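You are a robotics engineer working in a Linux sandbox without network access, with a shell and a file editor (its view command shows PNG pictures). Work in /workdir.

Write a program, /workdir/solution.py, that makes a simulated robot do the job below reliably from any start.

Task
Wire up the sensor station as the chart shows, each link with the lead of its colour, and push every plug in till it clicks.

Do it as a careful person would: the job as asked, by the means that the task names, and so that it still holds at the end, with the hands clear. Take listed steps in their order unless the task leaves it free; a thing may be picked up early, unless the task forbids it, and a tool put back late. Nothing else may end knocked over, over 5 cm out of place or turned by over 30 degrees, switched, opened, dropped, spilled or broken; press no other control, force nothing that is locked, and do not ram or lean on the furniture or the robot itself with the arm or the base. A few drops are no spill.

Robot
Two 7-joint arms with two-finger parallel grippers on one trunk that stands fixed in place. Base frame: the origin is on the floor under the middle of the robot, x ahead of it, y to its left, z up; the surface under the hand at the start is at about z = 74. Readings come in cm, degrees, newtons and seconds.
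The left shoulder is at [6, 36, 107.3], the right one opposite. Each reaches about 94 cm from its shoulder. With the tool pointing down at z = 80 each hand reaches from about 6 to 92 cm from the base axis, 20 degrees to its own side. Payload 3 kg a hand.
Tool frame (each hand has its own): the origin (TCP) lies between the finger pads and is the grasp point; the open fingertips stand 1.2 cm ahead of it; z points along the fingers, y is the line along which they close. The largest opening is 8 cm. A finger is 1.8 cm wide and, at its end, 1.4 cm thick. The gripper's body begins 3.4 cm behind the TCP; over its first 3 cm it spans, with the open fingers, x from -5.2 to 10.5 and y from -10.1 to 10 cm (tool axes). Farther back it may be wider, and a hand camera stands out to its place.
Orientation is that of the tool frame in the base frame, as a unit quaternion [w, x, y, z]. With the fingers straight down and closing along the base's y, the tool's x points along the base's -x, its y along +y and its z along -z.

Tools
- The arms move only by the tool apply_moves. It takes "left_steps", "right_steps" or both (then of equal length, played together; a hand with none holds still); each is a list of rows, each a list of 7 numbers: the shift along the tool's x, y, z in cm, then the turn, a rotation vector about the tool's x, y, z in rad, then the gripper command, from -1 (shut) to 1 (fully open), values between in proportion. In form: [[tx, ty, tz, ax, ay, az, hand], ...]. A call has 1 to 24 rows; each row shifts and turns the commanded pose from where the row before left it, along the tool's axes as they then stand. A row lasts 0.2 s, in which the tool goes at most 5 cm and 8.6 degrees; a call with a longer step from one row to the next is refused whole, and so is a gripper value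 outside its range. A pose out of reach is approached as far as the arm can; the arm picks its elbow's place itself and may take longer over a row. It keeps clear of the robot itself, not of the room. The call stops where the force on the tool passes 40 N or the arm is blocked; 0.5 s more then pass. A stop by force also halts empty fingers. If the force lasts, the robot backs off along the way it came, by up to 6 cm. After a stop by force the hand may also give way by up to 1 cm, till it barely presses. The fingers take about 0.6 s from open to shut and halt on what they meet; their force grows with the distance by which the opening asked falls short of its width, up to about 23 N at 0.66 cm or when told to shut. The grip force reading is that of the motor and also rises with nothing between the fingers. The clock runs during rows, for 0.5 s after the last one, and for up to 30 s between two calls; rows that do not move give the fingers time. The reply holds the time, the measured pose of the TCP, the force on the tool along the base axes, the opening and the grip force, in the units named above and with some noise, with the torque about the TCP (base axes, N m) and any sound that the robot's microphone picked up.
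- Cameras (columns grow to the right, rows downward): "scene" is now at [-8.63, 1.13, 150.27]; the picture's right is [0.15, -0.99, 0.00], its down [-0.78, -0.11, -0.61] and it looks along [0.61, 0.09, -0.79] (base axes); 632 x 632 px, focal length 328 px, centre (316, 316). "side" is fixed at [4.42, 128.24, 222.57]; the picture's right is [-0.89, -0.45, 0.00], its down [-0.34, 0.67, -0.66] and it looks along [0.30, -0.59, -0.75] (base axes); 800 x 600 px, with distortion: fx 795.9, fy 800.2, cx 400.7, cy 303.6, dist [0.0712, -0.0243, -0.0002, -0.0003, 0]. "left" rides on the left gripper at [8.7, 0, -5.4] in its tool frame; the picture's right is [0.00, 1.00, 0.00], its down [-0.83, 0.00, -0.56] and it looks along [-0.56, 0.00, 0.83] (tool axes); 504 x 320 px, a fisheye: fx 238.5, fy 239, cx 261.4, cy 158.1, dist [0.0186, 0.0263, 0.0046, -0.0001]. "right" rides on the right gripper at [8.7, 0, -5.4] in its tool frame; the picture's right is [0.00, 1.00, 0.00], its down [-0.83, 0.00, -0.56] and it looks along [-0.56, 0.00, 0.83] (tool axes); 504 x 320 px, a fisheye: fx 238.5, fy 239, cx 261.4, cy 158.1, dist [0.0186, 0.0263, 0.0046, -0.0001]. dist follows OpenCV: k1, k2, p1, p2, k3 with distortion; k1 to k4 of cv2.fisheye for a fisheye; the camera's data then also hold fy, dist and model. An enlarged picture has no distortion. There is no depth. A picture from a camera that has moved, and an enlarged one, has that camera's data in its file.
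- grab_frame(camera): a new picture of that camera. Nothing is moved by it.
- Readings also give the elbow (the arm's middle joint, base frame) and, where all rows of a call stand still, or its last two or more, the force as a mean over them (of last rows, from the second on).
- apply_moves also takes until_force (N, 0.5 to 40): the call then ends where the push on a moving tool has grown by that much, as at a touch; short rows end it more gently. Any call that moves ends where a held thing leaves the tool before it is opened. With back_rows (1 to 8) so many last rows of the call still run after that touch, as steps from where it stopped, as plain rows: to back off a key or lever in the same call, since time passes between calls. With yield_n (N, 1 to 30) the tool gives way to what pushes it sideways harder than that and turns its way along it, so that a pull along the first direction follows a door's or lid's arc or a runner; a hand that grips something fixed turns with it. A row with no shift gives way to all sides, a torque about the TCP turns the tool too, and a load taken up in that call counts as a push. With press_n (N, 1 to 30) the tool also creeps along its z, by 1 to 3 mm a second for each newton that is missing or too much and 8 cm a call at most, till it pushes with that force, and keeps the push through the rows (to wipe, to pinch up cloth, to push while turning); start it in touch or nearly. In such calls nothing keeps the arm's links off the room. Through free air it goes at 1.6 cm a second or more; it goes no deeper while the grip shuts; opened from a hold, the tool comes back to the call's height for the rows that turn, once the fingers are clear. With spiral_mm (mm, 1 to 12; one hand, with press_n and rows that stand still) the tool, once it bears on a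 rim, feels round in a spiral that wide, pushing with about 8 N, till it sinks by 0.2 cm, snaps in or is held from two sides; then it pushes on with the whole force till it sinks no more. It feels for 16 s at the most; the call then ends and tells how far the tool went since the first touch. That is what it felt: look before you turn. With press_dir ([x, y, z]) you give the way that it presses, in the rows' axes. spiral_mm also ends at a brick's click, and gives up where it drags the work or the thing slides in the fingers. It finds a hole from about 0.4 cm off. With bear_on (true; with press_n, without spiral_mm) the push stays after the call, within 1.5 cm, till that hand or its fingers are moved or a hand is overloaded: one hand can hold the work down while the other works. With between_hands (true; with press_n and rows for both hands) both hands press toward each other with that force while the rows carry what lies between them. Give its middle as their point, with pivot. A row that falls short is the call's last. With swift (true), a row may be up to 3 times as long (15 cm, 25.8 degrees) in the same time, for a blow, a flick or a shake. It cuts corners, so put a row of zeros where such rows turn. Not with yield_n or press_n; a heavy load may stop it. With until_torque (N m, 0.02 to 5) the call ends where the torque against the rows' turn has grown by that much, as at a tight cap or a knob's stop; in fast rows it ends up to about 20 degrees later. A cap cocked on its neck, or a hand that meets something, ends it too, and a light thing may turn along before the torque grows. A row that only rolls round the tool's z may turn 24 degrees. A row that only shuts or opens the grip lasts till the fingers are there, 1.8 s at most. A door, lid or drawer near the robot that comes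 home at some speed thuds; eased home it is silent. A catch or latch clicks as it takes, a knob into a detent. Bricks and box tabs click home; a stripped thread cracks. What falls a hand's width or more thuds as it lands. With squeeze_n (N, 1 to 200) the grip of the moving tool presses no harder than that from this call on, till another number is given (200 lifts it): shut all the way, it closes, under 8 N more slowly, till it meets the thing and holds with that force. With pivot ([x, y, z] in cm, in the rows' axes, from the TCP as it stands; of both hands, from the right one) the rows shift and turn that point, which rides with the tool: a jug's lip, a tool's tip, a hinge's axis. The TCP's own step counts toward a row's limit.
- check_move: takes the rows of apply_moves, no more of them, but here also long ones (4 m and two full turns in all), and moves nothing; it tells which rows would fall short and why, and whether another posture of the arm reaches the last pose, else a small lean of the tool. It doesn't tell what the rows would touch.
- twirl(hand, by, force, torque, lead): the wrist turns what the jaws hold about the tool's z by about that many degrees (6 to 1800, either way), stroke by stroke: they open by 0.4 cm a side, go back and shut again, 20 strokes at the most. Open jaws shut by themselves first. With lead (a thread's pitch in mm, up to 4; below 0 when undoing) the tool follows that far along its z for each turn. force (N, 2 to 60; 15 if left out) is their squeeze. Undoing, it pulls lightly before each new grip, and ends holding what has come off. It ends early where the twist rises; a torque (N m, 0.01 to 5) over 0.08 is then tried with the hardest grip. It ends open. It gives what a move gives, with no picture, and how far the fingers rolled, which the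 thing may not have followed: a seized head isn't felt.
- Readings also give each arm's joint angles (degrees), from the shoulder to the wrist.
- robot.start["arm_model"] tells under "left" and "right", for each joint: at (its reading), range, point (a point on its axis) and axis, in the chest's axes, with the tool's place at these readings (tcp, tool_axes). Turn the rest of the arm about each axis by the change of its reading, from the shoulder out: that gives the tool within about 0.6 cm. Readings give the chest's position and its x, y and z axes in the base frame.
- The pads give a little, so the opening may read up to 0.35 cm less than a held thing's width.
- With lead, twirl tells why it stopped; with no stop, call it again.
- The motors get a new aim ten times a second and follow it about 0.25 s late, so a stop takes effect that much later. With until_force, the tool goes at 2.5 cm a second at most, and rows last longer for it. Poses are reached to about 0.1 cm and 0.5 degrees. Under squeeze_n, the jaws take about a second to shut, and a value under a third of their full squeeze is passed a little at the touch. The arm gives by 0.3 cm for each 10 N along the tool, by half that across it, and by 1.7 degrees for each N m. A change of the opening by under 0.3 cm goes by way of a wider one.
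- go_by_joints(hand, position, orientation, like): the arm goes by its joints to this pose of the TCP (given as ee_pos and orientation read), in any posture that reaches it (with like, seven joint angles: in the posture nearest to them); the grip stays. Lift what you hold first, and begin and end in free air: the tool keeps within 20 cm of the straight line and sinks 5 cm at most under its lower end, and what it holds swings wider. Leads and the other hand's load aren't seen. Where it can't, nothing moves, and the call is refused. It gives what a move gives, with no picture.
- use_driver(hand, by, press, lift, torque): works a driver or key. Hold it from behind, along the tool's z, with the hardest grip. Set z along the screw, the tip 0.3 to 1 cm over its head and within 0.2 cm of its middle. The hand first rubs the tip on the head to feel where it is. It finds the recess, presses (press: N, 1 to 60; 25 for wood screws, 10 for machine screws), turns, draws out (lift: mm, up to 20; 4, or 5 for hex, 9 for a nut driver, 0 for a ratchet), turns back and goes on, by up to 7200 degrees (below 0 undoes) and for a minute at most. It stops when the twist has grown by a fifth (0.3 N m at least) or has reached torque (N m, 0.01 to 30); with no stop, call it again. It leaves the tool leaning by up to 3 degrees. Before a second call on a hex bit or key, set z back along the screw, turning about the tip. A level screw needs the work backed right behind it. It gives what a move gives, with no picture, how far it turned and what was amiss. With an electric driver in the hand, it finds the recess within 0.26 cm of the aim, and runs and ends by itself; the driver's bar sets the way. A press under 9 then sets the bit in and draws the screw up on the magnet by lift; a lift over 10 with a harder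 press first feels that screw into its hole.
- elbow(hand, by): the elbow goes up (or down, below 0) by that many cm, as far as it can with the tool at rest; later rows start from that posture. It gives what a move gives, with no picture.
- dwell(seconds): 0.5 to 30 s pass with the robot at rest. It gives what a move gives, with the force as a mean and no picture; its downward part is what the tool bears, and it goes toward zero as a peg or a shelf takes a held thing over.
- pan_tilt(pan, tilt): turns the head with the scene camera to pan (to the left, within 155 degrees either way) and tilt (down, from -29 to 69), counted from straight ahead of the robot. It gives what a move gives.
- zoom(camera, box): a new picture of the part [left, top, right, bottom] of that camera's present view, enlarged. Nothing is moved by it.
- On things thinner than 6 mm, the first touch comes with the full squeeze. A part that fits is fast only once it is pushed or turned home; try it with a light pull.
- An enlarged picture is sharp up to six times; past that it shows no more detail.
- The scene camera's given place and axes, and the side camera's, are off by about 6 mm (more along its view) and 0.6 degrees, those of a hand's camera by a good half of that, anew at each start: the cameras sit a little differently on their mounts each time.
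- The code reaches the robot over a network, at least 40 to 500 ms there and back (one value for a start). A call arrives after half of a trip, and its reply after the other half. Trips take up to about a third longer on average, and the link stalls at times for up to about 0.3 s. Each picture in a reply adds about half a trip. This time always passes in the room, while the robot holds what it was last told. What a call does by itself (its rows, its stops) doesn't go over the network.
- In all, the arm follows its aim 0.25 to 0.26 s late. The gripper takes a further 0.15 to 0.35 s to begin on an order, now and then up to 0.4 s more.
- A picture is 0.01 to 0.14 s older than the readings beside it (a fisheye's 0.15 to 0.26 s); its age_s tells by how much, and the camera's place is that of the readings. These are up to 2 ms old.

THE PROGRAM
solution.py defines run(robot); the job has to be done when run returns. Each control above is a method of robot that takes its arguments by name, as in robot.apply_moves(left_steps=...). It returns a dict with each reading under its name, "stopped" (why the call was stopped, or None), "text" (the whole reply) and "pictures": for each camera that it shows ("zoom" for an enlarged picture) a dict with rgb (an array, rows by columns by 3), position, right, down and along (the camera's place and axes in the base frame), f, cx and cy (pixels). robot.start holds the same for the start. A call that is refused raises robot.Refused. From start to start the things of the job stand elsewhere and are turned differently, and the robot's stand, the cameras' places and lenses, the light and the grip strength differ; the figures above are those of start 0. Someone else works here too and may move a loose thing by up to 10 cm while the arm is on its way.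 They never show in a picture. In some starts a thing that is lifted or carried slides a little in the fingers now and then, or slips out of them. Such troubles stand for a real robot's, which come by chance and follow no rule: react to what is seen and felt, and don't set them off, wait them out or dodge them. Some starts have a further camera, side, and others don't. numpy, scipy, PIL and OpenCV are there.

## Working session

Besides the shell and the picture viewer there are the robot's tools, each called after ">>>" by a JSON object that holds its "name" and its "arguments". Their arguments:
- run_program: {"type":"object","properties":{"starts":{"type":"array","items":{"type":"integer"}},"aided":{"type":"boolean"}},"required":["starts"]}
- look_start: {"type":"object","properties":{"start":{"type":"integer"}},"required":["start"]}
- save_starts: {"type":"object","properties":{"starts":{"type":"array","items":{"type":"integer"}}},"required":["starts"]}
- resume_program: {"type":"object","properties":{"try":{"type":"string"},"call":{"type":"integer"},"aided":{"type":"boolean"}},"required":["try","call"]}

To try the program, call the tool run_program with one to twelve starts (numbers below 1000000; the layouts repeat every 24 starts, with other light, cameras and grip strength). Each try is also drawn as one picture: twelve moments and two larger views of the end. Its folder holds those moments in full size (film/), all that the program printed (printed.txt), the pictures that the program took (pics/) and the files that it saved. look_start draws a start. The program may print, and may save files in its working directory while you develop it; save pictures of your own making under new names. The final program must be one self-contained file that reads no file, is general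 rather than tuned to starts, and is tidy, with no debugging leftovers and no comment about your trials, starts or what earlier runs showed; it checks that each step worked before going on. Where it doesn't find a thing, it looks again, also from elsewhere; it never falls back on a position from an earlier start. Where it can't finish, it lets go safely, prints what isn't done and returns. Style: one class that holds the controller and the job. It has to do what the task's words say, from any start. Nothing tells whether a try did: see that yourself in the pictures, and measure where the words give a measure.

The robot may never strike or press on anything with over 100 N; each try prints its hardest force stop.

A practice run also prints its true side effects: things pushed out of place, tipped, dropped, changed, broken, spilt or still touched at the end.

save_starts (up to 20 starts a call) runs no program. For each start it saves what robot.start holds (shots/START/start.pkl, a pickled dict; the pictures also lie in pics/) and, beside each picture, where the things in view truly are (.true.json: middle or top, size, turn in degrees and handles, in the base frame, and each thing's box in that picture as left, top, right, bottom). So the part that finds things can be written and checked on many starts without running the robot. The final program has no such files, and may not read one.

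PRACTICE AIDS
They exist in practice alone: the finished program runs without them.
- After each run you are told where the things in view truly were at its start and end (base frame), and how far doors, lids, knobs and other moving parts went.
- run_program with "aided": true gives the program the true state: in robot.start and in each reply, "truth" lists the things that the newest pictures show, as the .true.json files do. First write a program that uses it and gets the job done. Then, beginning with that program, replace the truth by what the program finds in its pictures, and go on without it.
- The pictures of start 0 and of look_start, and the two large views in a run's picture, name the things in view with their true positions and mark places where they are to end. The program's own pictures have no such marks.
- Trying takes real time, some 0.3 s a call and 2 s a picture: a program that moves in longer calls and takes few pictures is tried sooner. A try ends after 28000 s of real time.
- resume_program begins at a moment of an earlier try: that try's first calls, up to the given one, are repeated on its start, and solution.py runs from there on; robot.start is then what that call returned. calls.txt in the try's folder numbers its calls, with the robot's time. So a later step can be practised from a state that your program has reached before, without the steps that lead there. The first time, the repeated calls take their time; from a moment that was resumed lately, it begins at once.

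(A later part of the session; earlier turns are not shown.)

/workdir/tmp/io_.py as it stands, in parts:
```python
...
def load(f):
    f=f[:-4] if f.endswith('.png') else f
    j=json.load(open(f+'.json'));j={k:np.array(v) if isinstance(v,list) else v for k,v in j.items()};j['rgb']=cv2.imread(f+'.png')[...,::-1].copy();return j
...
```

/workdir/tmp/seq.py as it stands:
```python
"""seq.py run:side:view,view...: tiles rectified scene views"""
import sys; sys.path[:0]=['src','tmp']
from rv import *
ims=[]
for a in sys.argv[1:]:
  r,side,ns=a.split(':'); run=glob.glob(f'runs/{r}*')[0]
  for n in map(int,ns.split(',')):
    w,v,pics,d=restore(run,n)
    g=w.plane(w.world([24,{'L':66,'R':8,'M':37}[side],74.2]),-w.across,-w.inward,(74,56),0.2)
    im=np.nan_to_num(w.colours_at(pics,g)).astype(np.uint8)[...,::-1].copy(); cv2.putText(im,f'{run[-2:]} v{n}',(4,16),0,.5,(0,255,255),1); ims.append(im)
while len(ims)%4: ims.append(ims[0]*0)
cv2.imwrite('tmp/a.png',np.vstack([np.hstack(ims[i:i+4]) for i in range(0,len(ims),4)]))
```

>>> {"name": "run_program", "arguments": {"starts": [120,139,136,123,133,127,138,129,130,134,125,141], "aided": true}}

```text
start 120: the program ran to its end; ended at 839 s after 296 calls; force stops 0; side effects: none; picture: runs/025_start120/film.png
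truly, at the start (base frame, cm): orange lead middle [53.9, 57.6, 74.2]; orange plug middle [67.6, 58.3, 74.7], turned 84.0 degrees; orange plug middle [67.1, 54.0, 74.7], turned 84.0 degrees; grey lead middle [69.8, 42.9, 74.3]; grey plug middle [81.8, 49.5, 74.7], turned 110.0 degrees; grey plug middle [83.3, 45.4, 74.7], turned 109.0 degrees; purple lead middle [70.2, -26.0, 74.3]; purple plug middle [82.1, -19.1, 74.7], turned 113.0 degrees; purple plug middle [83.7, -23.1, 74.7], turned 110.0 degrees; green lead middle [61.5, -34.7, 74.3]; green plug middle [74.8, -32.6, 74.7], turned 94.0 degrees; green plug middle [75.0, -34.1, 74.7], turned 97.0 degrees
truly, at the end (base frame, cm): orange lead middle [56.2, 23.0, 76.3]; orange plug middle [67.3, 33.0, 78.0], turned 90.0 degrees; orange plug middle [67.3, 12.6, 78.0], turned -90.0 degrees; grey lead middle [54.9, 20.6, 75.5]; grey plug middle [67.3, 25.5, 78.0], turned 90.0 degrees; grey plug middle [67.3, 17.8, 78.0], turned -89.0 degrees; purple lead middle [56.2, 2.3, 77.1]; purple plug middle [67.4, -5.5, 78.0], turned -90.0 degrees; purple plug middle [67.3, 2.2, 78.0], turned 91.0 degrees; green lead middle [57.5, -1.9, 76.9]; green plug middle [67.3, -13.0, 78.0], turned -90.0 degrees; green plug middle [67.3, 7.4, 78.0], turned 90.0 degrees
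The station is wired as the chart shows; every plug has clicked.
plugged [0, 1, 2, 3, 4, 5, 6, 7] drags 2 anew 1 picks 8 presses 14 t 836.4 real 1367

start 139: the program ran to its end; ended at 982 s after 389 calls; force stops 0; side effects: none; picture: runs/025_start139/film.png
truly, at the start (base frame, cm): orange lead middle [59.2, 46.6, 74.3]; orange plug middle [68.7, 56.5, 74.7], turned 127.0 degrees; orange plug middle [71.4, 52.9, 74.7], turned 127.0 degrees; grey lead middle [78.7, 40.7, 74.3]; grey plug middle [92.3, 42.3, 74.7], turned 88.0 degrees; grey plug middle [92.1, 37.9, 74.7], turned 88.0 degrees; purple lead middle [75.3, -28.1, 74.4]; purple plug middle [86.8, -20.3, 74.7], turned 112.0 degrees; purple plug middle [88.3, -24.5, 74.7], turned 118.0 degrees; green lead middle [75.6, -35.1, 74.6]; green plug middle [89.3, -34.2, 74.7], turned -85.0 degrees; green plug middle [88.3, -38.2, 74.8], turned -107.0 degrees
truly, at the end (base frame, cm): orange lead middle [56.3, 22.7, 76.3]; orange plug middle [67.3, 33.0, 78.0], turned 90.0 degrees; orange plug middle [67.3, 12.6, 78.0], turned -91.0 degrees; grey lead middle [54.9, 21.9, 75.6]; grey plug middle [67.3, 25.5, 78.0], turned -90.0 degrees; grey plug middle [67.3, 17.8, 78.0], turned -90.0 degrees; purple lead middle [54.4, -2.4, 76.4]; purple plug middle [67.3, -5.5, 77.9], turned -89.0 degrees; purple plug middle [67.3, 2.2, 77.9], turned 100.0 degrees; green lead middle [57.4, -2.7, 76.0]; green plug middle [67.3, -13.0, 78.0], turned 91.0 degrees; green plug middle [67.3, 7.4, 78.0], turned 88.0 degrees
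The station is wired as the chart shows; every plug has clicked.
plugged [0, 1, 2, 3, 4, 5, 6, 7] drags 4 anew 2 picks 9 presses 10 t 981.0 real 1644

start 136: the program ran to its end; ended at 1193 s after 471 calls; force stops 0; side effects: none; picture: runs/025_start136/film.png
truly, at the start (base frame, cm): orange lead middle [76.5, 48.5, 74.3]; orange plug middle [88.9, 54.6, 74.7], turned 110.0 degrees; orange plug middle [90.0, 50.3, 74.7], turned 103.0 degrees; grey lead middle [77.5, 39.9, 74.3]; grey plug middle [91.1, 42.6, 74.7], turned 93.0 degrees; grey plug middle [91.1, 38.0, 74.7], turned 88.0 degrees; purple lead middle [72.1, -19.9, 74.3]; purple plug middle [85.8, -19.0, 74.7], turned 85.0 degrees; purple plug middle [85.4, -23.4, 74.7], turned 85.0 degrees; green lead middle [57.9, -35.8, 74.3]; green plug middle [69.9, -29.0, 74.7], turned 110.0 degrees; green plug middle [71.4, -33.2, 74.7], turned 110.0 degrees; wiring chart middle [94.4, 10.0, 95.3], turned -90.0 degrees
truly, at the end (base frame, cm): orange lead middle [59.3, 21.9, 76.2]; orange plug middle [67.3, 12.6, 78.1], turned 90.0 degrees; orange plug middle [67.3, 33.0, 78.1], turned -89.0 degrees; grey lead middle [55.1, 22.1, 75.3]; grey plug middle [67.3, 17.8, 78.1], turned 89.0 degrees; grey plug middle [67.3, 25.5, 78.0], turned 90.0 degrees; purple lead middle [55.9, 1.0, 76.2]; purple plug middle [67.3, -5.5, 78.1], turned -90.0 degrees; purple plug middle [67.3, 2.3, 78.0], turned 89.0 degrees; green lead middle [56.6, -2.3, 76.1]; green plug middle [67.3, 7.4, 78.0], turned -90.0 degrees; green plug middle [67.2, -13.0, 78.0], turned 90.0 degrees
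The station is wired as the chart shows; every plug has clicked.
plugged [0, 1, 2, 3, 4, 5, 6, 7] drags 5 anew 5 picks 10 presses 13 t 1192.2 real 2181

start 123: the program ran to its end; ended at 828 s after 345 calls; force stops 0; side effects: io purple a on the floor; io purple b on the floor; picture: runs/025_start123/film.png
truly, at the start (base frame, cm): orange lead middle [72.3, 56.5, 74.3]; orange plug middle [84.3, 63.1, 74.7], turned 109.0 degrees; orange plug middle [85.8, 58.9, 74.7], turned 109.0 degrees; grey lead middle [77.7, 44.4, 74.3]; grey plug middle [89.8, 49.2, 74.7], turned 115.0 degrees; grey plug middle [91.7, 45.2, 74.7], turned 115.0 degrees; purple lead middle [77.6, -13.6, 76.1]; purple plug middle [89.5, -8.3, 74.7], turned 103.0 degrees; purple plug middle [90.5, -12.6, 74.7], turned 103.0 degrees; green lead middle [62.6, -19.5, 74.3]; green plug middle [75.5, -24.0, 74.7], turned 61.0 degrees; green plug middle [73.4, -27.9, 74.7], turned 61.0 degrees
truly, at the end (base frame, cm): orange lead middle [56.4, 27.5, 76.3]; orange plug middle [67.3, 38.0, 78.1], turned 90.0 degrees; orange plug middle [67.3, 17.6, 78.0], turned -90.0 degrees; grey lead middle [56.5, 23.9, 77.9]; grey plug middle [67.3, 22.8, 78.0], turned -90.0 degrees; grey plug middle [67.3, 30.5, 78.0], turned -90.0 degrees; purple lead middle [73.1, -70.1, 0.6]; purple plug middle [65.0, -69.5, 0.7], turned -19.0 degrees; green lead middle [57.1, 2.3, 77.8]; green plug middle [67.3, -8.0, 78.0], turned -90.0 degrees; green plug middle [67.3, 12.4, 78.0], turned 90.0 degrees
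Not done: there is no way to take hold of the remaining leads. Links of the chart not wired, counted from the top: [3].
plugged [0, 3, 4, 5, 6, 7] drags 5 anew 0 picks 9 presses 6 t 827.7 real 1394

start 133: the program ran to its end; ended at 862 s after 328 calls; force stops 0; side effects: none; picture: runs/025_start133/film.png
truly, at the start (base frame, cm): orange lead middle [76.1, 55.7, 74.3]; orange plug middle [87.9, 60.2, 74.7], turned 118.0 degrees; orange plug middle [90.0, 56.2, 74.7], turned 118.0 degrees; grey lead middle [66.2, 50.6, 74.3]; grey plug middle [79.9, 50.0, 74.7], turned 78.0 degrees; grey plug middle [79.0, 45.7, 74.7], turned 78.0 degrees; purple lead middle [57.2, -14.5, 74.3]; purple plug middle [70.7, -11.8, 74.7], turned 91.0 degrees; purple plug middle [70.8, -16.1, 74.7], turned 92.0 degrees; green lead middle [76.2, -18.8, 74.3]; green plug middle [90.1, -17.5, 74.7], turned 68.0 degrees; green plug middle [88.4, -21.6, 74.7], turned 68.0 degrees
truly, at the end (base frame, cm): orange lead middle [58.1, 25.6, 75.7]; orange plug middle [67.3, 17.6, 78.0], turned -90.0 degrees; orange plug middle [67.3, 38.0, 78.0], turned 90.0 degrees; grey lead middle [55.1, 25.6, 75.5]; grey plug middle [67.3, 22.8, 78.0], turned 90.0 degrees; grey plug middle [67.3, 30.5, 78.0], turned 91.0 degrees; purple lead middle [60.9, 10.6, 76.6]; purple plug middle [67.3, -0.5, 77.9], turned -90.0 degrees; purple plug middle [67.3, 7.2, 77.9], turned 91.0 degrees; green lead middle [57.9, 4.4, 75.7]; green plug middle [67.3, -8.0, 78.0], turned 90.0 degrees; green plug middle [67.3, 12.4, 77.9], turned -91.0 degrees
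The station is wired as the chart shows; every plug has clicked.
plugged [0, 1, 2, 3, 4, 5, 6, 7] drags 5 anew 0 picks 8 presses 8 t 860.3 real 1449

start 127: the program ran to its end; ended at 887 s after 361 calls; force stops 0; side effects: none; picture: runs/025_start127/film.png
truly, at the start (base frame, cm): orange lead middle [68.7, 45.6, 74.3]; orange plug middle [78.6, 55.0, 74.7], turned 120.0 degrees; orange plug middle [81.3, 51.5, 74.7], turned 126.0 degrees; grey lead middle [60.8, 43.2, 74.5]; grey plug middle [75.3, 43.5, 74.8], turned 83.0 degrees; grey plug middle [72.8, 37.3, 74.7], turned 82.0 degrees; purple lead middle [76.7, -21.0, 74.3]; purple plug middle [88.1, -16.3, 74.7], turned 91.0 degrees; purple plug middle [91.6, -20.2, 74.7], turned 100.0 degrees; green lead middle [75.0, -28.5, 74.4]; green plug middle [87.7, -33.6, 74.7], turned 60.0 degrees; green plug middle [85.5, -37.3, 74.7], turned 58.0 degrees
truly, at the end (base frame, cm): orange lead middle [57.2, 23.1, 77.4]; orange plug middle [67.3, 33.0, 78.0], turned 90.0 degrees; orange plug middle [67.3, 12.6, 78.0], turned -90.0 degrees; grey lead middle [55.4, 22.0, 76.8]; grey plug middle [67.3, 17.8, 78.0], turned -90.0 degrees; grey plug middle [67.3, 25.5, 78.0], turned -90.0 degrees; purple lead middle [55.7, 0.8, 76.8]; purple plug middle [67.3, 2.2, 78.1], turned -90.0 degrees; purple plug middle [67.3, -5.5, 78.0], turned 90.0 degrees; green lead middle [56.5, -2.6, 76.0]; green plug middle [67.3, 7.4, 78.0], turned 90.0 degrees; green plug middle [67.3, -13.0, 78.0], turned 90.0 degrees
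The station is wired as the chart shows; every plug has clicked.
plugged [0, 1, 2, 3, 4, 5, 6, 7] drags 3 anew 3 picks 8 presses 14 t 886.5 real 1669

start 138: the program ran to its end; ended at 777 s after 320 calls; force stops 0; side effects: none; picture: runs/025_start138/film.png
truly, at the start (base frame, cm): orange lead middle [55.1, 68.7, 74.2]; orange plug middle [68.2, 64.7, 74.7], turned 64.0 degrees; orange plug middle [66.3, 60.8, 74.7], turned 64.0 degrees; grey lead middle [64.8, 57.7, 74.3]; grey plug middle [78.1, 53.6, 74.7], turned 59.0 degrees; grey plug middle [75.8, 49.8, 74.7], turned 59.0 degrees; purple lead middle [58.8, -7.7, 74.3]; purple plug middle [71.9, -11.7, 74.7], turned 64.0 degrees; purple plug middle [69.9, -15.7, 74.7], turned 64.0 degrees; green lead middle [75.9, -16.2, 74.3]; green plug middle [88.0, -11.4, 74.7], turned 64.0 degrees; green plug middle [86.0, -15.4, 74.7], turned 64.0 degrees
truly, at the end (base frame, cm): orange lead middle [56.4, 32.6, 76.5]; orange plug middle [67.3, 43.0, 78.0], turned 90.0 degrees; orange plug middle [67.3, 22.6, 78.0], turned -90.0 degrees; grey lead middle [55.2, 29.7, 75.7]; grey plug middle [67.3, 27.8, 78.0], turned 89.0 degrees; grey plug middle [67.3, 35.5, 77.9], turned -90.0 degrees; purple lead middle [62.0, 15.3, 76.8]; purple plug middle [67.3, 4.5, 78.0], turned -90.0 degrees; purple plug middle [67.3, 12.2, 78.0], turned 90.0 degrees; green lead middle [59.3, 10.1, 76.9]; green plug middle [67.3, -3.0, 78.0], turned 90.0 degrees; green plug middle [67.3, 17.4, 77.9], turned -90.0 degrees
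The station is wired as the chart shows; every plug has clicked.
plugged [0, 1, 2, 3, 4, 5, 6, 7] drags 4 anew 0 picks 8 presses 8 t 776.0 real 1380

start 129: the program ran to its end; ended at 634 s after 288 calls; force stops 0; side effects: none; picture: runs/025_start129/film.png
truly, at the start (base frame, cm): orange lead middle [60.9, 55.9, 74.3]; orange plug middle [74.6, 55.0, 74.7], turned 77.0 degrees; orange plug middle [73.6, 50.7, 74.7], turned 77.0 degrees; grey lead middle [72.7, 46.4, 74.3]; grey plug middle [86.2, 43.3, 74.7], turned 64.0 degrees; grey plug middle [84.3, 39.4, 74.7], turned 64.0 degrees; purple lead middle [78.3, -20.9, 74.3]; purple plug middle [92.0, -21.9, 74.7], turned 77.0 degrees; purple plug middle [91.0, -26.2, 74.7], turned 77.0 degrees; green lead middle [62.8, -37.7, 74.3]; green plug middle [75.1, -31.6, 74.7], turned 107.0 degrees; green plug middle [76.4, -35.8, 74.7], turned 107.0 degrees
truly, at the end (base frame, cm): orange lead middle [56.3, 22.5, 76.3]; orange plug middle [67.3, 33.0, 78.0], turned 90.0 degrees; orange plug middle [67.3, 12.6, 78.0], turned -91.0 degrees; grey lead middle [55.2, 23.5, 76.3]; grey plug middle [67.3, 25.5, 78.0], turned -90.0 degrees; grey plug middle [67.3, 17.8, 78.0], turned -90.0 degrees; purple lead middle [55.3, 0.4, 75.8]; purple plug middle [67.3, -5.5, 78.0], turned -90.0 degrees; purple plug middle [67.3, 2.2, 78.0], turned 91.0 degrees; green lead middle [56.5, -2.6, 76.1]; green plug middle [67.3, 7.4, 78.0], turned -90.0 degrees; green plug middle [67.3, -13.0, 78.0], turned 90.0 degrees
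The station is wired as the chart shows; every plug has clicked.
plugged [0, 1, 2, 3, 4, 5, 6, 7] drags 2 anew 0 picks 8 presses 8 t 632.9 real 1113

start 130: the program ran to its end; ended at 666 s after 297 calls; force stops 0; side effects: none; picture: runs/025_start130/film.png
truly, at the start (base frame, cm): orange lead middle [58.6, 53.3, 74.3]; orange plug middle [72.4, 53.6, 74.7], turned 82.0 degrees; orange plug middle [71.8, 49.2, 74.7], turned 82.0 degrees; grey lead middle [75.8, 40.7, 74.3]; grey plug middle [88.4, 45.7, 74.7], turned 107.0 degrees; grey plug middle [89.7, 41.4, 74.7], turned 107.0 degrees; purple lead middle [80.4, -14.1, 77.4]; purple plug middle [90.3, -21.2, 74.7], turned 56.0 degrees; purple plug middle [87.8, -24.9, 74.7], turned 56.0 degrees; green lead middle [59.8, -28.5, 74.3]; green plug middle [72.5, -33.7, 74.7], turned 59.0 degrees; green plug middle [70.2, -37.4, 74.7], turned 59.0 degrees; wiring chart middle [95.0, 9.4, 95.3], turned -89.0 degrees
truly, at the end (base frame, cm): orange lead middle [56.1, 22.8, 76.3]; orange plug middle [67.3, 33.0, 77.9], turned 91.0 degrees; orange plug middle [67.3, 12.6, 77.9], turned -90.0 degrees; grey lead middle [54.9, 20.4, 75.5]; grey plug middle [67.3, 25.5, 77.9], turned 90.0 degrees; grey plug middle [67.3, 17.8, 78.1], turned -91.0 degrees; purple lead middle [54.9, -1.3, 77.3]; purple plug middle [67.3, -5.5, 78.0], turned -91.0 degrees; purple plug middle [67.3, 2.2, 78.0], turned 89.0 degrees; green lead middle [56.7, -2.8, 77.5]; green plug middle [67.3, 7.4, 78.0], turned -87.0 degrees; green plug middle [67.3, -13.0, 78.0], turned 90.0 degrees
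The station is wired as the chart shows; every plug has clicked.
plugged [0, 1, 2, 3, 4, 5, 6, 7] drags 1 anew 0 picks 9 presses 11 t 665.9 real 1206

start 134: the program ran to its end; ended at 659 s after 257 calls; force stops 0; side effects: none; picture: runs/025_start134/film.png
truly, at the start (base frame, cm): orange lead middle [63.0, 57.4, 74.3]; orange plug middle [76.5, 60.1, 74.7], turned 92.0 degrees; orange plug middle [76.6, 55.7, 74.7], turned 92.0 degrees; grey lead middle [78.9, 41.5, 74.3]; grey plug middle [92.5, 43.0, 74.7], turned 87.0 degrees; grey plug middle [92.3, 38.6, 74.7], turned 87.0 degrees; purple lead middle [78.9, -17.9, 76.0]; purple plug middle [91.3, -13.1, 74.7], turned 96.0 degrees; purple plug middle [91.8, -17.4, 74.7], turned 96.0 degrees; green lead middle [60.5, -29.1, 74.3]; green plug middle [73.1, -34.4, 74.7], turned 58.0 degrees; green plug middle [70.8, -38.2, 74.7], turned 58.0 degrees
truly, at the end (base frame, cm): orange lead middle [56.2, 22.8, 75.6]; orange plug middle [67.3, 33.0, 78.0], turned 90.0 degrees; orange plug middle [67.3, 12.6, 78.0], turned 90.0 degrees; grey lead middle [54.6, 21.4, 75.5]; grey plug middle [67.3, 25.5, 77.9], turned -90.0 degrees; grey plug middle [67.3, 17.8, 78.0], turned 90.0 degrees; purple lead middle [55.2, 0.1, 75.4]; purple plug middle [67.3, -5.5, 78.1], turned -86.0 degrees; purple plug middle [67.3, 2.2, 78.0], turned 90.0 degrees; green lead middle [56.4, -2.6, 76.4]; green plug middle [67.3, 7.4, 78.0], turned -90.0 degrees; green plug middle [67.3, -13.0, 78.1], turned 90.0 degrees
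The station is wired as the chart shows; every plug has clicked.
plugged [0, 1, 2, 3, 4, 5, 6, 7] drags 2 anew 0 picks 8 presses 8 t 657.2 real 1109

start 125: the program ran to its end; ended at 1003 s after 401 calls; force stops 0; side effects: none; picture: runs/025_start125/film.png
truly, at the start (base frame, cm): orange lead middle [77.8, 48.4, 74.3]; orange plug middle [89.8, 53.7, 74.7], turned 117.0 degrees; orange plug middle [91.7, 49.8, 74.7], turned 117.0 degrees; grey lead middle [62.6, 42.7, 74.3]; grey plug middle [76.2, 44.4, 74.7], turned 88.0 degrees; grey plug middle [76.1, 40.0, 74.7], turned 88.0 degrees; purple lead middle [66.1, -28.5, 74.6]; purple plug middle [77.1, -20.3, 74.8], turned 114.0 degrees; purple plug middle [79.7, -25.1, 74.8], turned 115.0 degrees; green lead middle [74.5, -29.2, 74.4]; green plug middle [87.2, -31.4, 74.7], turned 66.0 degrees; green plug middle [87.2, -36.1, 74.7], turned 70.0 degrees
truly, at the end (base frame, cm): orange lead middle [57.8, 20.5, 76.0]; orange plug middle [67.3, 12.6, 78.0], turned -90.0 degrees; orange plug middle [67.3, 33.0, 78.0], turned 90.0 degrees; grey lead middle [55.1, 21.8, 75.7]; grey plug middle [67.3, 17.8, 78.0], turned 90.0 degrees; grey plug middle [67.3, 25.5, 78.0], turned 91.0 degrees; purple lead middle [57.5, 4.0, 76.5]; purple plug middle [67.3, -5.5, 77.9], turned -90.0 degrees; purple plug middle [67.3, 2.2, 78.0], turned 90.0 degrees; green lead middle [56.4, -3.1, 75.8]; green plug middle [67.3, 7.4, 78.0], turned 89.0 degrees; green plug middle [67.3, -13.0, 78.0], turned -87.0 degrees
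The station is wired as the chart shows; every plug has clicked.
plugged [0, 1, 2, 3, 4, 5, 6, 7] drags 5 anew 1 picks 10 presses 13 t 1001.8 real 1740

start 141: the program ran to its end; ended at 1334 s after 512 calls; force stops 0; side effects: none; picture: runs/025_start141/film.png
truly, at the start (base frame, cm): orange lead middle [79.7, 41.8, 74.3]; orange plug middle [93.2, 44.3, 74.7], turned 91.0 degrees; orange plug middle [93.2, 40.0, 74.7], turned 91.0 degrees; grey lead middle [64.2, 41.7, 74.4]; grey plug middle [76.8, 47.6, 74.7], turned 105.0 degrees; grey plug middle [77.9, 42.3, 74.8], turned 103.0 degrees; purple lead middle [75.4, -29.1, 74.3]; purple plug middle [84.7, -19.0, 74.7], turned 128.0 degrees; purple plug middle [87.4, -22.5, 74.7], turned 128.0 degrees; green lead middle [59.6, -37.8, 74.3]; green plug middle [72.4, -32.8, 74.8], turned 102.0 degrees; green plug middle [73.3, -37.1, 74.7], turned 102.0 degrees
truly, at the end (base frame, cm): orange lead middle [55.9, 22.6, 76.1]; orange plug middle [67.3, 12.6, 78.0], turned 75.0 degrees; orange plug middle [67.3, 33.0, 77.9], turned -91.0 degrees; grey lead middle [55.5, 19.1, 76.2]; grey plug middle [67.3, 17.8, 78.0], turned 91.0 degrees; grey plug middle [67.3, 25.5, 78.0], turned -89.0 degrees; purple lead middle [55.4, -4.1, 77.0]; purple plug middle [67.3, -5.5, 78.0], turned -90.0 degrees; purple plug middle [67.3, 2.2, 78.0], turned 91.0 degrees; green lead middle [62.2, 0.4, 77.4]; green plug middle [67.3, -13.0, 78.0], turned -90.0 degrees; green plug middle [67.3, 7.4, 78.0], turned -90.0 degrees
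The station is wired as the chart shows; every plug has clicked.
plugged [0, 1, 2, 3, 4, 5, 6, 7] drags 4 anew 6 picks 9 presses 20 t 1333.6 real 2322
```

```bash
cd /workdir && python3 tmp/st.py 025_start123 025_start141 025_start136 025_start127 025_start120 025_start125 025_start139 025_start130 | cut -c1-150
```

```text
== 025_start123
#35 v1 relay 2 R (71 -16 65 28) (82 -38 106 -75 28) (58 -23 -75 28) g0.35
#56 v3 PLUG 2 R (81 -33 9) g1.35 lost(w1.35) down
#76 v5 PLUG 2 R (81 -35 106) g1.37 lost(w1.37) <thud> down
#94 v7 PLUG 0 L (84 63 18) g1.39 P
#115 v9 PLUG 0 L (72 62 33) g1.35 P
#134 v11 relay 1 L (67 45 -79 28) (82 63 106 75 28) (58 48 75 28) g0.24
#156 v13 relay 1 L (71 55 -11 3) (83 66 117 0 34) (58 50 0 3) g0.33
#174 v15 PLUG 1 L (73 60 17)
#180 v17 relay 1 L (62 60 -19 3) (83 66 119 0 36) (58 50 0 3) g0.31
#201 v19 relay 3 R (70 -26 -19 3) (90 -37 125 0 42) (63 -20 0 3) g0.31
#223 v21 PLUG 3 R (84 -33 8) g1.37 P
#245 v23 PLUG 3 R (75 -30 -18) g1.37 P
#268 v25 PLUG 1 L (79 62 6) g1.39 P
#290 v27 PLUG 1 L (71 63 38) g1.39 P
#313 v29 hands
#330 v36 hands
== 025_start141
#35 v1 relay 1 L (64 45 -9 3) (86 59 117 0 34) (60 43 0 3) g0.33
#55 v3 PLUG 1 L (76 53 5) g1.41 P
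#80 v5 PLUG 1 L (75 54 17) g1.34 P
#103 v7 relay 0 L (87 44 -12 15) (79 59 125 0 42) (58 37 0 15) g0.31
#125 v9 PLUG 0 L (67 51 12) g1.37 p! pitch5.00 P
#157 v11 begin_anew V 0 False <pop> P
#178 v12 begin_anew V 0 False <pop> P
#201 v13 relay 3 R (67 -39 11 3) (89 -44 123 0 40) (63 -28 0 3) g0.32
#224 v15 PLUG 3 R (79 -39 -2) g1.4 pitch12.50 p! P
#255 v17 begin_anew V 3 False <pop> pitch5.50 p! P
#280 v18 begin_anew V 3 False <pop> P
#303 v19 relay 2 R (77 -32 44 3) (88 -43 115 0 32) (63 -28 0 3) g0.33
#327 v21 PLUG 2 R (81 -41 -10) g1.37 P
#355 v23 PLUG 2 R (74 -33 -17) g1.39 pitch4.50 P
#377 v25 begin_anew V 3 True <pop> P
#398 v26 PLUG 3 R (81 -40 8) g1.37 p! p! p! down
#446 v28 begin_anew V 3 True <pop> pitch7.50 P
#466 v29 PLUG 3 R (80 -32 64) g1.37 P
#488 v31 PLUG 0 L (81 61 -32) g1.35 P
== 025_start136
#35 v1 relay 2 R (65 -22 3 28) (87 -40 110 0 28) (63 -25 0 28) g0.24
#55 v3 relay 2 R (66 -27 -24 3) (78 -41 113 0 30) (58 -19 0 3) g0.24
#78 v5 relay 1 L (78 42 -137 15) (78 64 117 75 34) (58 42 75 15) g0.28
#101 v7 PLUG 1 L (82 62 19)
#107 v9 PLUG 1 L (82 62 19)
#113 v11 relay 1 L (74 60 13 3) (79 61 121 0 38) (58 39 0 3) g0.29
#134 v13 PLUG 2 R (74 -36 -34) g1.38 P
#163 v15 begin_anew V 2 True <pop> P
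#184 v16 PLUG 3 R (69 -31 24) g1.35 P
#211 v18 PLUG 3 R (77 -33 -12) g1.37 P
#237 v20 PLUG 1 L (66 43 4) g1.34 P
#266 v22 begin_anew V 1 True <pop> P
#286 v23 relay 0 L (79 52 3 3) (86 59 120 0 36) (61 43 0 3) g0.3
#306 v25 PLUG 0 L (75 53 5) g1.39 P
#333 v27 begin_anew V 0 True <pop> P
#352 v28 PLUG 0 L (73 59 2) g1.38 P
#379 v30 PLUG 1 L (75 55 26) g1.37 P
#404 v32 begin_anew V 2 True <pop> lost(w1.34) P
#425 v33 begin_anew V 2 False <pop> pitch5.00 P
#446 v34 PLUG 2 R (83 -35 -51) g1.38 P
== 025_start127
#35 v1 PLUG 3 R (85 -37 -32) g1.4 pitch7.50 p! P
#61 v3 PLUG 3 R (73 -33 -29) g1.38 P
#84 v5 relay 2 R (71 -26 33 28) (87 -40 109 0 28) (63 -26 0 28) g0.34
#106 v7 relay 2 R (71 -38 -14 3) (88 -41 119 0 36) (63 -26 0 3) g0.29
#127 v9 PLUG 2 R (83 -35 0) g1.39 P
#153 v11 PLUG 2 R (78 -34 -18) g1.37 P
#174 v13 relay 1 L (68 45 -26 3) (74 61 122 0 38) (61 35 0 3) g0.28
#196 v15 PLUG 1 L (69 55 32) g1.4 P
#223 v17 begin_anew V 1 True <pop> p! p! pitch5.50 P
#252 v18 begin_anew V 1 True <pop> P
#273 v19 PLUG 0 L (79 54 38) g1.4 P
#295 v21 PLUG 0 L (80 64 37) g1.39 P
#319 v23 begin_anew V 1 True <pop> P
#337 v24 PLUG 1 L (76 58 112) g1.39 P
== 025_start120
#35 v1 PLUG 1 L (82 50 20) g1.37 P
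#61 v3 PLUG 1 L (77 53 27) g1.4 p! P
#83 v5 PLUG 0 L (68 58 -5) g1.38 P
#106 v7 begin_anew V 0 True <pop> P
#125 v8 PLUG 0 L (78 58 23) g1.36 P
#146 v10 relay 3 R (63 -36 -1 3) (88 -44 117 0 34) (63 -28 0 3) g0.36
#167 v12 PLUG 3 R (80 -39 -8) g1.38 pitch7.00 p! p! pitch13.50 p! pitch8.00 p! P
#204 v14 PLUG 3 R (70 -34 -12) g1.38 P
#227 v16 relay 2 R (74 -27 44 28) (89 -44 120 0 36) (63 -28 0 28) g0.28
#250 v18 PLUG 2 R (84 -35 2) g1.38 P
#275 v20 PLUG 2 R (76 -33 -10) g1.38 P
== 025_start125
#35 v1 relay 1 L (64 45 -9 3) (86 59 118 0 34) (61 43 0 3) g0.38
#57 v3 relay 1 L (66 52 7 3) (84 62 121 0 38) (58 46 0 3) g0.28
#75 v5 PLUG 1 L (73 54 -15)
#81 v7 relay 1 L (58 46 -18 3) (86 59 119 0 36) (61 43 0 3) g0.27
#102 v9 relay 0 L (84 52 15 15) (79 64 124 0 40) (58 42 0 15) g0.29
#120 v11 PLUG 0 L (71 57 33) g1.36 P
#142 v13 PLUG 0 L (78 61 -22) g1.38 P
#168 v15 relay 2 R (74 -28 53 3) (89 -44 123 0 40) (63 -28 0 3) g0.26
#191 v17 PLUG 2 R (83 -39 1) g1.39 p! P
#218 v19 PLUG 2 R (76 -35 3) g1.4 P
#239 v21 PLUG 3 R (88 -35 -28) g1.37 P
#262 v23 PLUG 3 R (79 -41 -28) g1.35 p! p! p! down
#308 v25 begin_anew V 3 True <pop> P
#326 v26 PLUG 3 R (78 -42 -39) g1.35 P
#346 v28 PLUG 1 L (80 51 -99) g1.41 P
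#381 v32 PLUG 1 L (74 56 30) g1.36 P
== 025_start139
#35 v1 relay 1 L (69 42 -96 28) (82 60 105 75 28) (58 46 75 28) g0.36
#57 v3 PLUG 1 L (76 58 64) g1.35 P
#82 v5 PLUG 1 L (78 57 60) g1.36 P
#107 v7 PLUG 0 L (69 56 36) g1.39 P
#137 v9 PLUG 0 L (74 56 28) g1.4 P
#160 v11 relay 2 R (79 -29 51 3) (88 -44 120 0 36) (63 -28 0 3) g0.37
#182 v13 PLUG 2 R (79 -38 4) g1.35 P
#206 v15 PLUG 2 R (73 -34 -15) g1.37 pitch-17.00 down
#228 v17 begin_anew V 2 True <pop> P
#249 v18 begin_anew V 2 False <pop> P
#272 v19 relay 3 R (86 -34 -30 15) (86 -42 123 0 40) (61 -26 0 15) g0.39
#294 v21 relay 3 R (54 -28 18 3) (88 -44 116 0 32) (63 -28 0 3) g0.35
#317 v23 PLUG 3 R (69 -43 -78) g1.37 P
#344 v25 PLUG 3 R (70 -42 -63) g1.38 P
#366 v27 PLUG 2 R (63 -42 -45) g1.42 P
== 025_start130
#35 v1 relay 2 R (82 -20 92 28) (79 -46 122 -75 38) (59 -24 -75 28) g0.29
#57 v3 PLUG 2 R (79 -45 -17) g1.39 P
#82 v5 PLUG 2 R (80 -37 -77) g1.38 P
#104 v7 PLUG 1 L (88 46 17) g1.35 P
#128 v9 PLUG 1 L (78 57 36) g1.35 P
#150 v11 PLUG 3 R (70 -38 -30) g1.38 pitch6.50 P
#177 v13 PLUG 3 R (88 -30 -11) g1.39 p! p! p! down
#224 v15 PLUG 3 R (58 7 37) g1.38 P
#248 v17 PLUG 0 L (72 54 -7) g1.36 P
#273 v19 PLUG 0 L (85 60 24) g1.35 P
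```

```bash
cd /workdir && sed -n 5,16p runs/025_start123/steps.txt | cut -c1-230; python3 - <<'E'
import pickle
L=pickle.load(open('/workdir/runs/025_start123/log.pkl','rb'))
for i in list(range(56,94)):
    n,kw,r=L[i]
    if 'right_steps' in kw: print(i,len(kw['right_steps']),kw.get('until_force'),r['right_ee_pos'],r['right_force'],r['right_gripper_width'],(r.get('stopped') or '')[:90])
E
python3 tmp/seq.py 025_start123:R:1,3,5,7 025_start141:L:9,11,12,13 025_start141:R:15,17,18,19 025_start136:R:13,15,16,32
```

```text
   joints #53 t105 [-11.9, -44.9, -28.1, 149.8, -20.4, 72.4, -26.1] [30.0, -60.02, 110.03] None
#56 t112 v3 plug_in V 2 right ([81.3 -33.0 74.7] 8.99 0.99)
   #66 t129 grasp ([80.2 -33.1 75.5] 7.98 17.00) -> True at ([80.2 -33.1 75.5] 7.67 16.95) w 1.35
   #68 t149 hang_and_lay ([77.1 -37.0 128.5] 0.28 45.00) ([61.6 -0.6 77.4] 0.28 17.00) -> False at ([80.1 -33.0 83.0] 7.18 17.05) w 1.35
   #72 t157 put_down  -> None at ([80.1 -33.0 83.5] 7.41 16.83) w 6.98
#76 t160 v5 plug_in V 2 right ([81.1 -35.0 74.7] 106.43 0.99)
   #84 t177 grasp ([81.2 -35.9 75.5] 106.55 17.00) -> True at ([81.2 -35.9 75.5] 106.34 16.99) w 1.37
   #86 t197 hang_and_lay ([77.1 -37.0 128.5] 0.28 45.00) ([61.6 -0.6 77.4] 0.28 17.00) -> False at ([81.3 -35.8 83.0] 106.44 17.09) w 1.37
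    #89 t202 heard: thud
   #90 t205 put_down  -> None at ([79.3 -35.9 83.5] 106.79 16.95) w 6.97
#94 t210 v7 plug_in V 0 left ([83.9 63.3 74.7] 18.33 0.89)
   #101 t224 grasp ([83.2 62.8 75.5] 18.85 17.00) -> True at ([83.2 62.8 75.5] 19.07 16.89) w 1.39
57 18 None [80.34, -32.86, 82.89] [1.4, -0.1, 1.1] 2.38 
59 2 None [80.19, -33.18, 77.61] [0.2, 0.9, -0.4] 2.38 
60 1 None [80.18, -33.08, 77.72] [0.3, 0.0, -0.2] 2.38 
61 4 4.0 [80.22, -33.08, 76.14] [0.0, -0.6, 0.3] 2.38 
62 6 3.0 [80.26, -33.05, 75.46] [-0.5, -0.3, 0.7] 2.38 
63 1 None [80.15, -33.03, 75.55] [0.6, 0.2, -1.2] 2.38 
64 1 None [80.27, -33.12, 75.48] [0.1, 0.6, 0.0] 2.38 
65 1 None [80.21, -33.07, 75.49] [-0.2, -0.3, 0.1] 2.38 
66 5 None [80.21, -33.08, 75.5] [0.2, -0.4, 0.6] 1.35 
67 24 5.0 [74.79, -33.66, 114.24] [-0.3, 0.0, 0.2] 1.35 stopped in row 22 (right hand): the force on the tool changed by as much as was asked; the
68 13 None [80.12, -33.05, 82.97] [-0.3, 0.7, 0.2] 1.35 
69 1 6.0 [80.06, -33.1, 82.91] [-0.8, -0.4, -0.8] 1.35 
70 14 4.0 [80.05, -33.08, 76.07] [-0.2, -0.4, 0.4] 1.35 
71 5 None [80.04, -33.07, 76.07] [0.1, -0.2, 0.3] 6.98 
72 3 None [80.07, -33.01, 83.49] [0.6, 0.0, 0.7] 6.98 
73 15 None [30.05, -60.18, 110.08] [0.7, -0.2, -0.8] 6.98 
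77 21 None [81.26, -35.88, 82.63] [0.4, 0.6, 0.2] 2.42 
79 2 None [81.37, -36.02, 77.73] [-0.3, 0.4, -0.2] 2.42 
80 1 None [81.24, -35.91, 77.78] [-0.1, -0.1, 0.1] 2.42 
81 4 4.0 [81.22, -35.93, 76.06] [-0.2, -0.2, 0.4] 2.42 
82 5 3.0 [81.31, -35.88, 75.53] [-0.7, 0.2, 0.2] 2.42 
83 1 None [81.23, -35.9, 75.52] [-0.2, 0.1, 0.1] 2.42 
84 5 None [81.21, -35.92, 75.49] [0.2, -1.1, 0.5] 1.37 
85 24 5.0 [82.72, -35.41, 115.41] [0.1, 0.4, -0.3] 1.37 stopped in row 23 (right hand): the force on the tool changed by as much as was asked; the
86 13 None [81.33, -35.84, 82.96] [1.1, 0.0, -0.4] 1.37 
87 2 6.0 [79.26, -35.94, 82.91] [0.8, -0.4, -0.2] 1.37 
88 14 4.0 [79.27, -35.84, 76.03] [-0.7, -0.4, -0.3] 1.37 
89 5 None [79.29, -35.84, 76.06] [0.0, 0.2, 0.1] 6.97 
90 3 None [79.33, -35.91, 83.47] [0.0, -0.2, 0.6] 6.97 
91 18 None [29.78, -59.86, 109.99] [0.7, 0.1, -0.1] 6.97 
```

View /workdir/tmp/a.png

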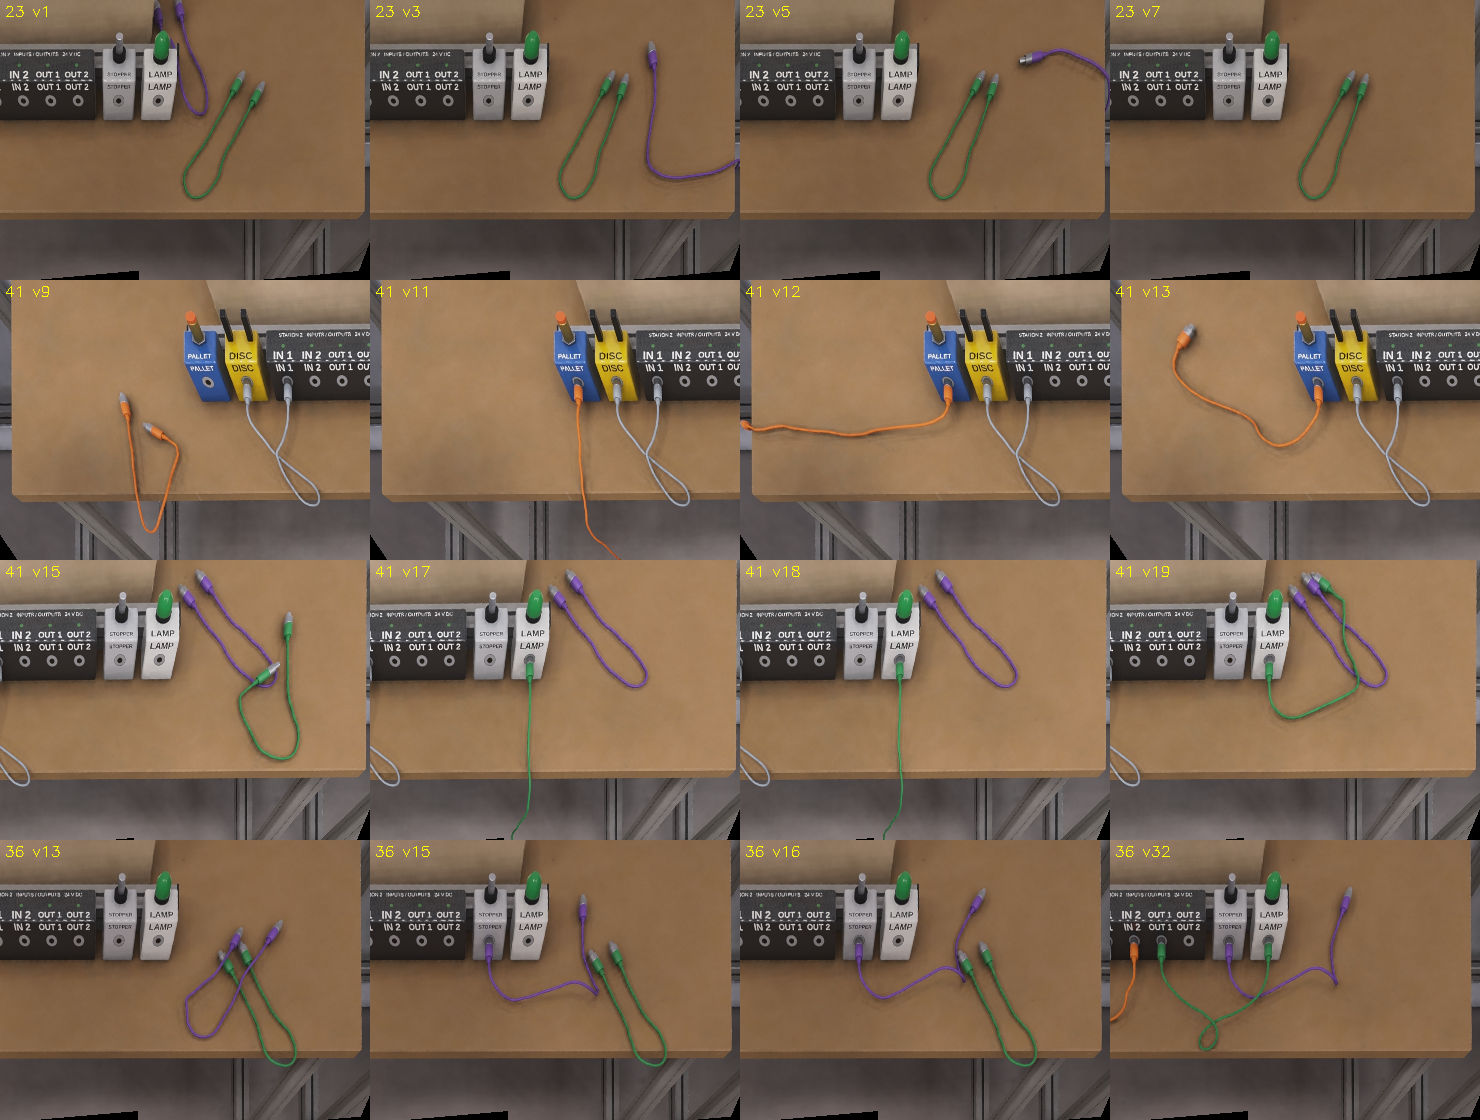

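```bash
cd /workdir && cat tmp/hv.py | head -20; for r in 141:v26 125:v23 130:v13 120:v12 139:v15; do echo $r; grep -A11 "${r#*:} plug_in" runs/025_start${r%:*}/steps.txt | grep "held\|press\|carry" | cut -c1-130; done
```

```text
import sys; sys.path[:0]=['src','tmp']
from t6 import *
def held(run,n):
    d=pickle.load(open(f'{run}/held{n:02d}.pkl','rb')); w=Wiring(Fake(0)); w.state=d['state']; p=dict(d['picture'],rgb=zoom_at(run,d['call'])); w.zoom=lambda *a:p
    return w,p,d
if __name__=='__main__':
  ims=[]
  for a in sys.argv[1:]:
    r,n=a.split(':'); w,p,d=held(glob.glob(f'runs/{r}*')[0],int(n)); hand=d['hand']; tr=d['truth']
    m,pitch=w.held_plug(hand); pl,ax=w.pose(hand); yaw,tilt=w.stance(hand)[1:]; im=p['rgb'][...,::-1].copy()
    pt=np.radians(pitch+tilt-PLUG_TILT); A=w.heading(yaw)*np.cos(pt)+UP*np.sin(pt); rims(w,p,pl+ax@m-TIP*A,A,(0,255,255),im)
    if 0: pt=np.radians(90-tr['tilt']); rims(w,p,np.array(tr['centre']),w.heading(yaw)*np.cos(pt)+UP*np.sin(pt),(255,0,0),im)
    ims.append(cv2.resize(im,(380,380),interpolation=cv2.INTER_AREA))
  while len(ims)%4: ims.append(ims[0]*0)
  cv2.imwrite('tmp/b.png',np.vstack([np.hstack(ims[i:i+4]) for i in range(0,len(ims),4)]))
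141:v26
   #413 t1102 carry 3 [69.0 -12.9 78.1] -> True at ([61.9 7.3 77.5] 0.32 16.79) w 1.37
   held 14 [ 3.6   0.   -0.71] (0.50) true (array([ 0.9 ,  0.04, -0.8 ]), 90, 90.0)
   #419 t1118 press 15.00 -> False at ([63.1 6.9 78.0] -0.08 16.79) w 1.37
   held 15 [ 3.6   0.   -0.66] (0.50) true (array([ 0.88, -0.01, -0.75]), 90, 90.0)
   #427 t1136 press 15.00 -> False at ([62.7 7.1 78.4] 0.03 17.38) w 1.37
   held 16 [ 3.6   0.   -0.63] (0.50) true (array([ 0.95, -0.  , -0.76]), 90, 90.0)
   #435 t1155 press 15.00 -> False at ([63.0 7.0 77.9] 0.49 17.14) w 1.37
125:v23
   #275 t680 carry 3 [69.0 -13.1 77.9] -> True at ([61.6 7.4 77.3] 0.28 16.80) w 1.35
   held 6 [ 3.6   0.   -0.64] (1.00) true (array([ 0.98,  0.01, -0.71]), 90, -90.0)
   #281 t697 press 15.00 -> False at ([63.1 6.8 78.0] -0.17 17.25) w 1.35
   held 7 [ 3.6   0.   -0.61] (1.50) true (array([ 1.04, -0.02, -0.66]), 90, -90.0)
   #289 t717 press 15.00 -> False at ([63.0 7.1 79.0] -0.02 17.14) w 1.35
   held 8 [ 3.6   0.   -0.64] (1.00) true (array([ 1.04,  0.  , -0.72]), 90, -90.0)
   #297 t736 press 15.00 -> False at ([63.4 6.8 77.8] -0.01 17.02) w 1.35
130:v13
   #191 t440 carry 3 [69.0 -13.0 78.0] -> True at ([61.4 7.5 77.2] 0.45 17.13) w 1.39
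   held 6 [ 3.6   0.   -0.59] (2.00) true (array([ 1.01,  0.03, -0.75]), 91, -89.0)
   #197 t456 press 15.00 -> False at ([62.8 7.1 77.9] 0.26 17.14) w 1.39
   held 7 [ 3.6   0.   -0.58] (2.50) true (array([ 0.98,  0.  , -0.81]), 91, -90.0)
   #205 t475 press 15.00 -> False at ([62.4 7.2 78.2] 0.26 17.14) w 1.39
   held 8 [ 3.6   0.   -0.58] (2.50) true (array([ 1.06,  0.02, -0.81]), 91, -90.0)
   #213 t494 press 15.00 -> False at ([62.8 7.0 77.8] -0.34 17.25) w 1.39
120:v12
   held 6 [ 3.57  0.   -0.2 ] (7.00) true (array([ 0.81, -0.02, -0.72]), 91, -89.0)
   #180 t526 press 15.00 -> False at ([66.2 -13.0 79.2] 0.06 8.95) w 1.38
   #181 t528 press 20.00 -> False at ([66.5 -13.0 79.1] 0.16 8.61) w 1.38
   held 7 [3.48 0.   0.33] (13.50) true (array([ 0.77,  0.03, -0.8 ]), 91, -90.0)
   #189 t556 press 15.00 -> False at ([65.6 -12.4 78.1] -0.22 4.47) w 1.38
   held 8 [ 3.56  0.   -0.15] (8.00) true (array([ 0.82,  0.02, -0.71]), 91, -90.0)
   #197 t571 press 15.00 -> False at ([66.3 -13.0 79.1] -0.03 8.72) w 1.38
   #198 t573 press 20.00 -> True at ([66.5 -13.0 79.1] 0.08 8.38) w 1.38
139:v15
   #218 t526 carry 2 [68.9 -5.6 77.9] -> True at ([61.3 2.1 77.3] -0.32 16.91) w 1.37
   held 6 [ 3.41  0.   -1.15] (-17.00) true (array([ 1.27, -0.02, -0.92]), 90, 88.0)
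   held 7 [ 3.6   0.   -0.42] (1.00) true (array([ 1.27,  0.03, -0.56]), 90, -90.0)
   #243 t608 press 15.00 -> True at ([66.1 -5.5 78.5] 0.00 16.33) w 1.4
```

```bash
cd /workdir && python3 tmp/hv.py 025_start141:14 025_start141:16 025_start125:6 025_start130:6 025_start120:6 025_start120:7 025_start139:6 025_start141:6; python3 tmp/seq.py 025_start141:M:26,28 025_start125:M:23,25 025_start130:M:13,15 025_start120:R:12,14
```

```text
(no output)
```

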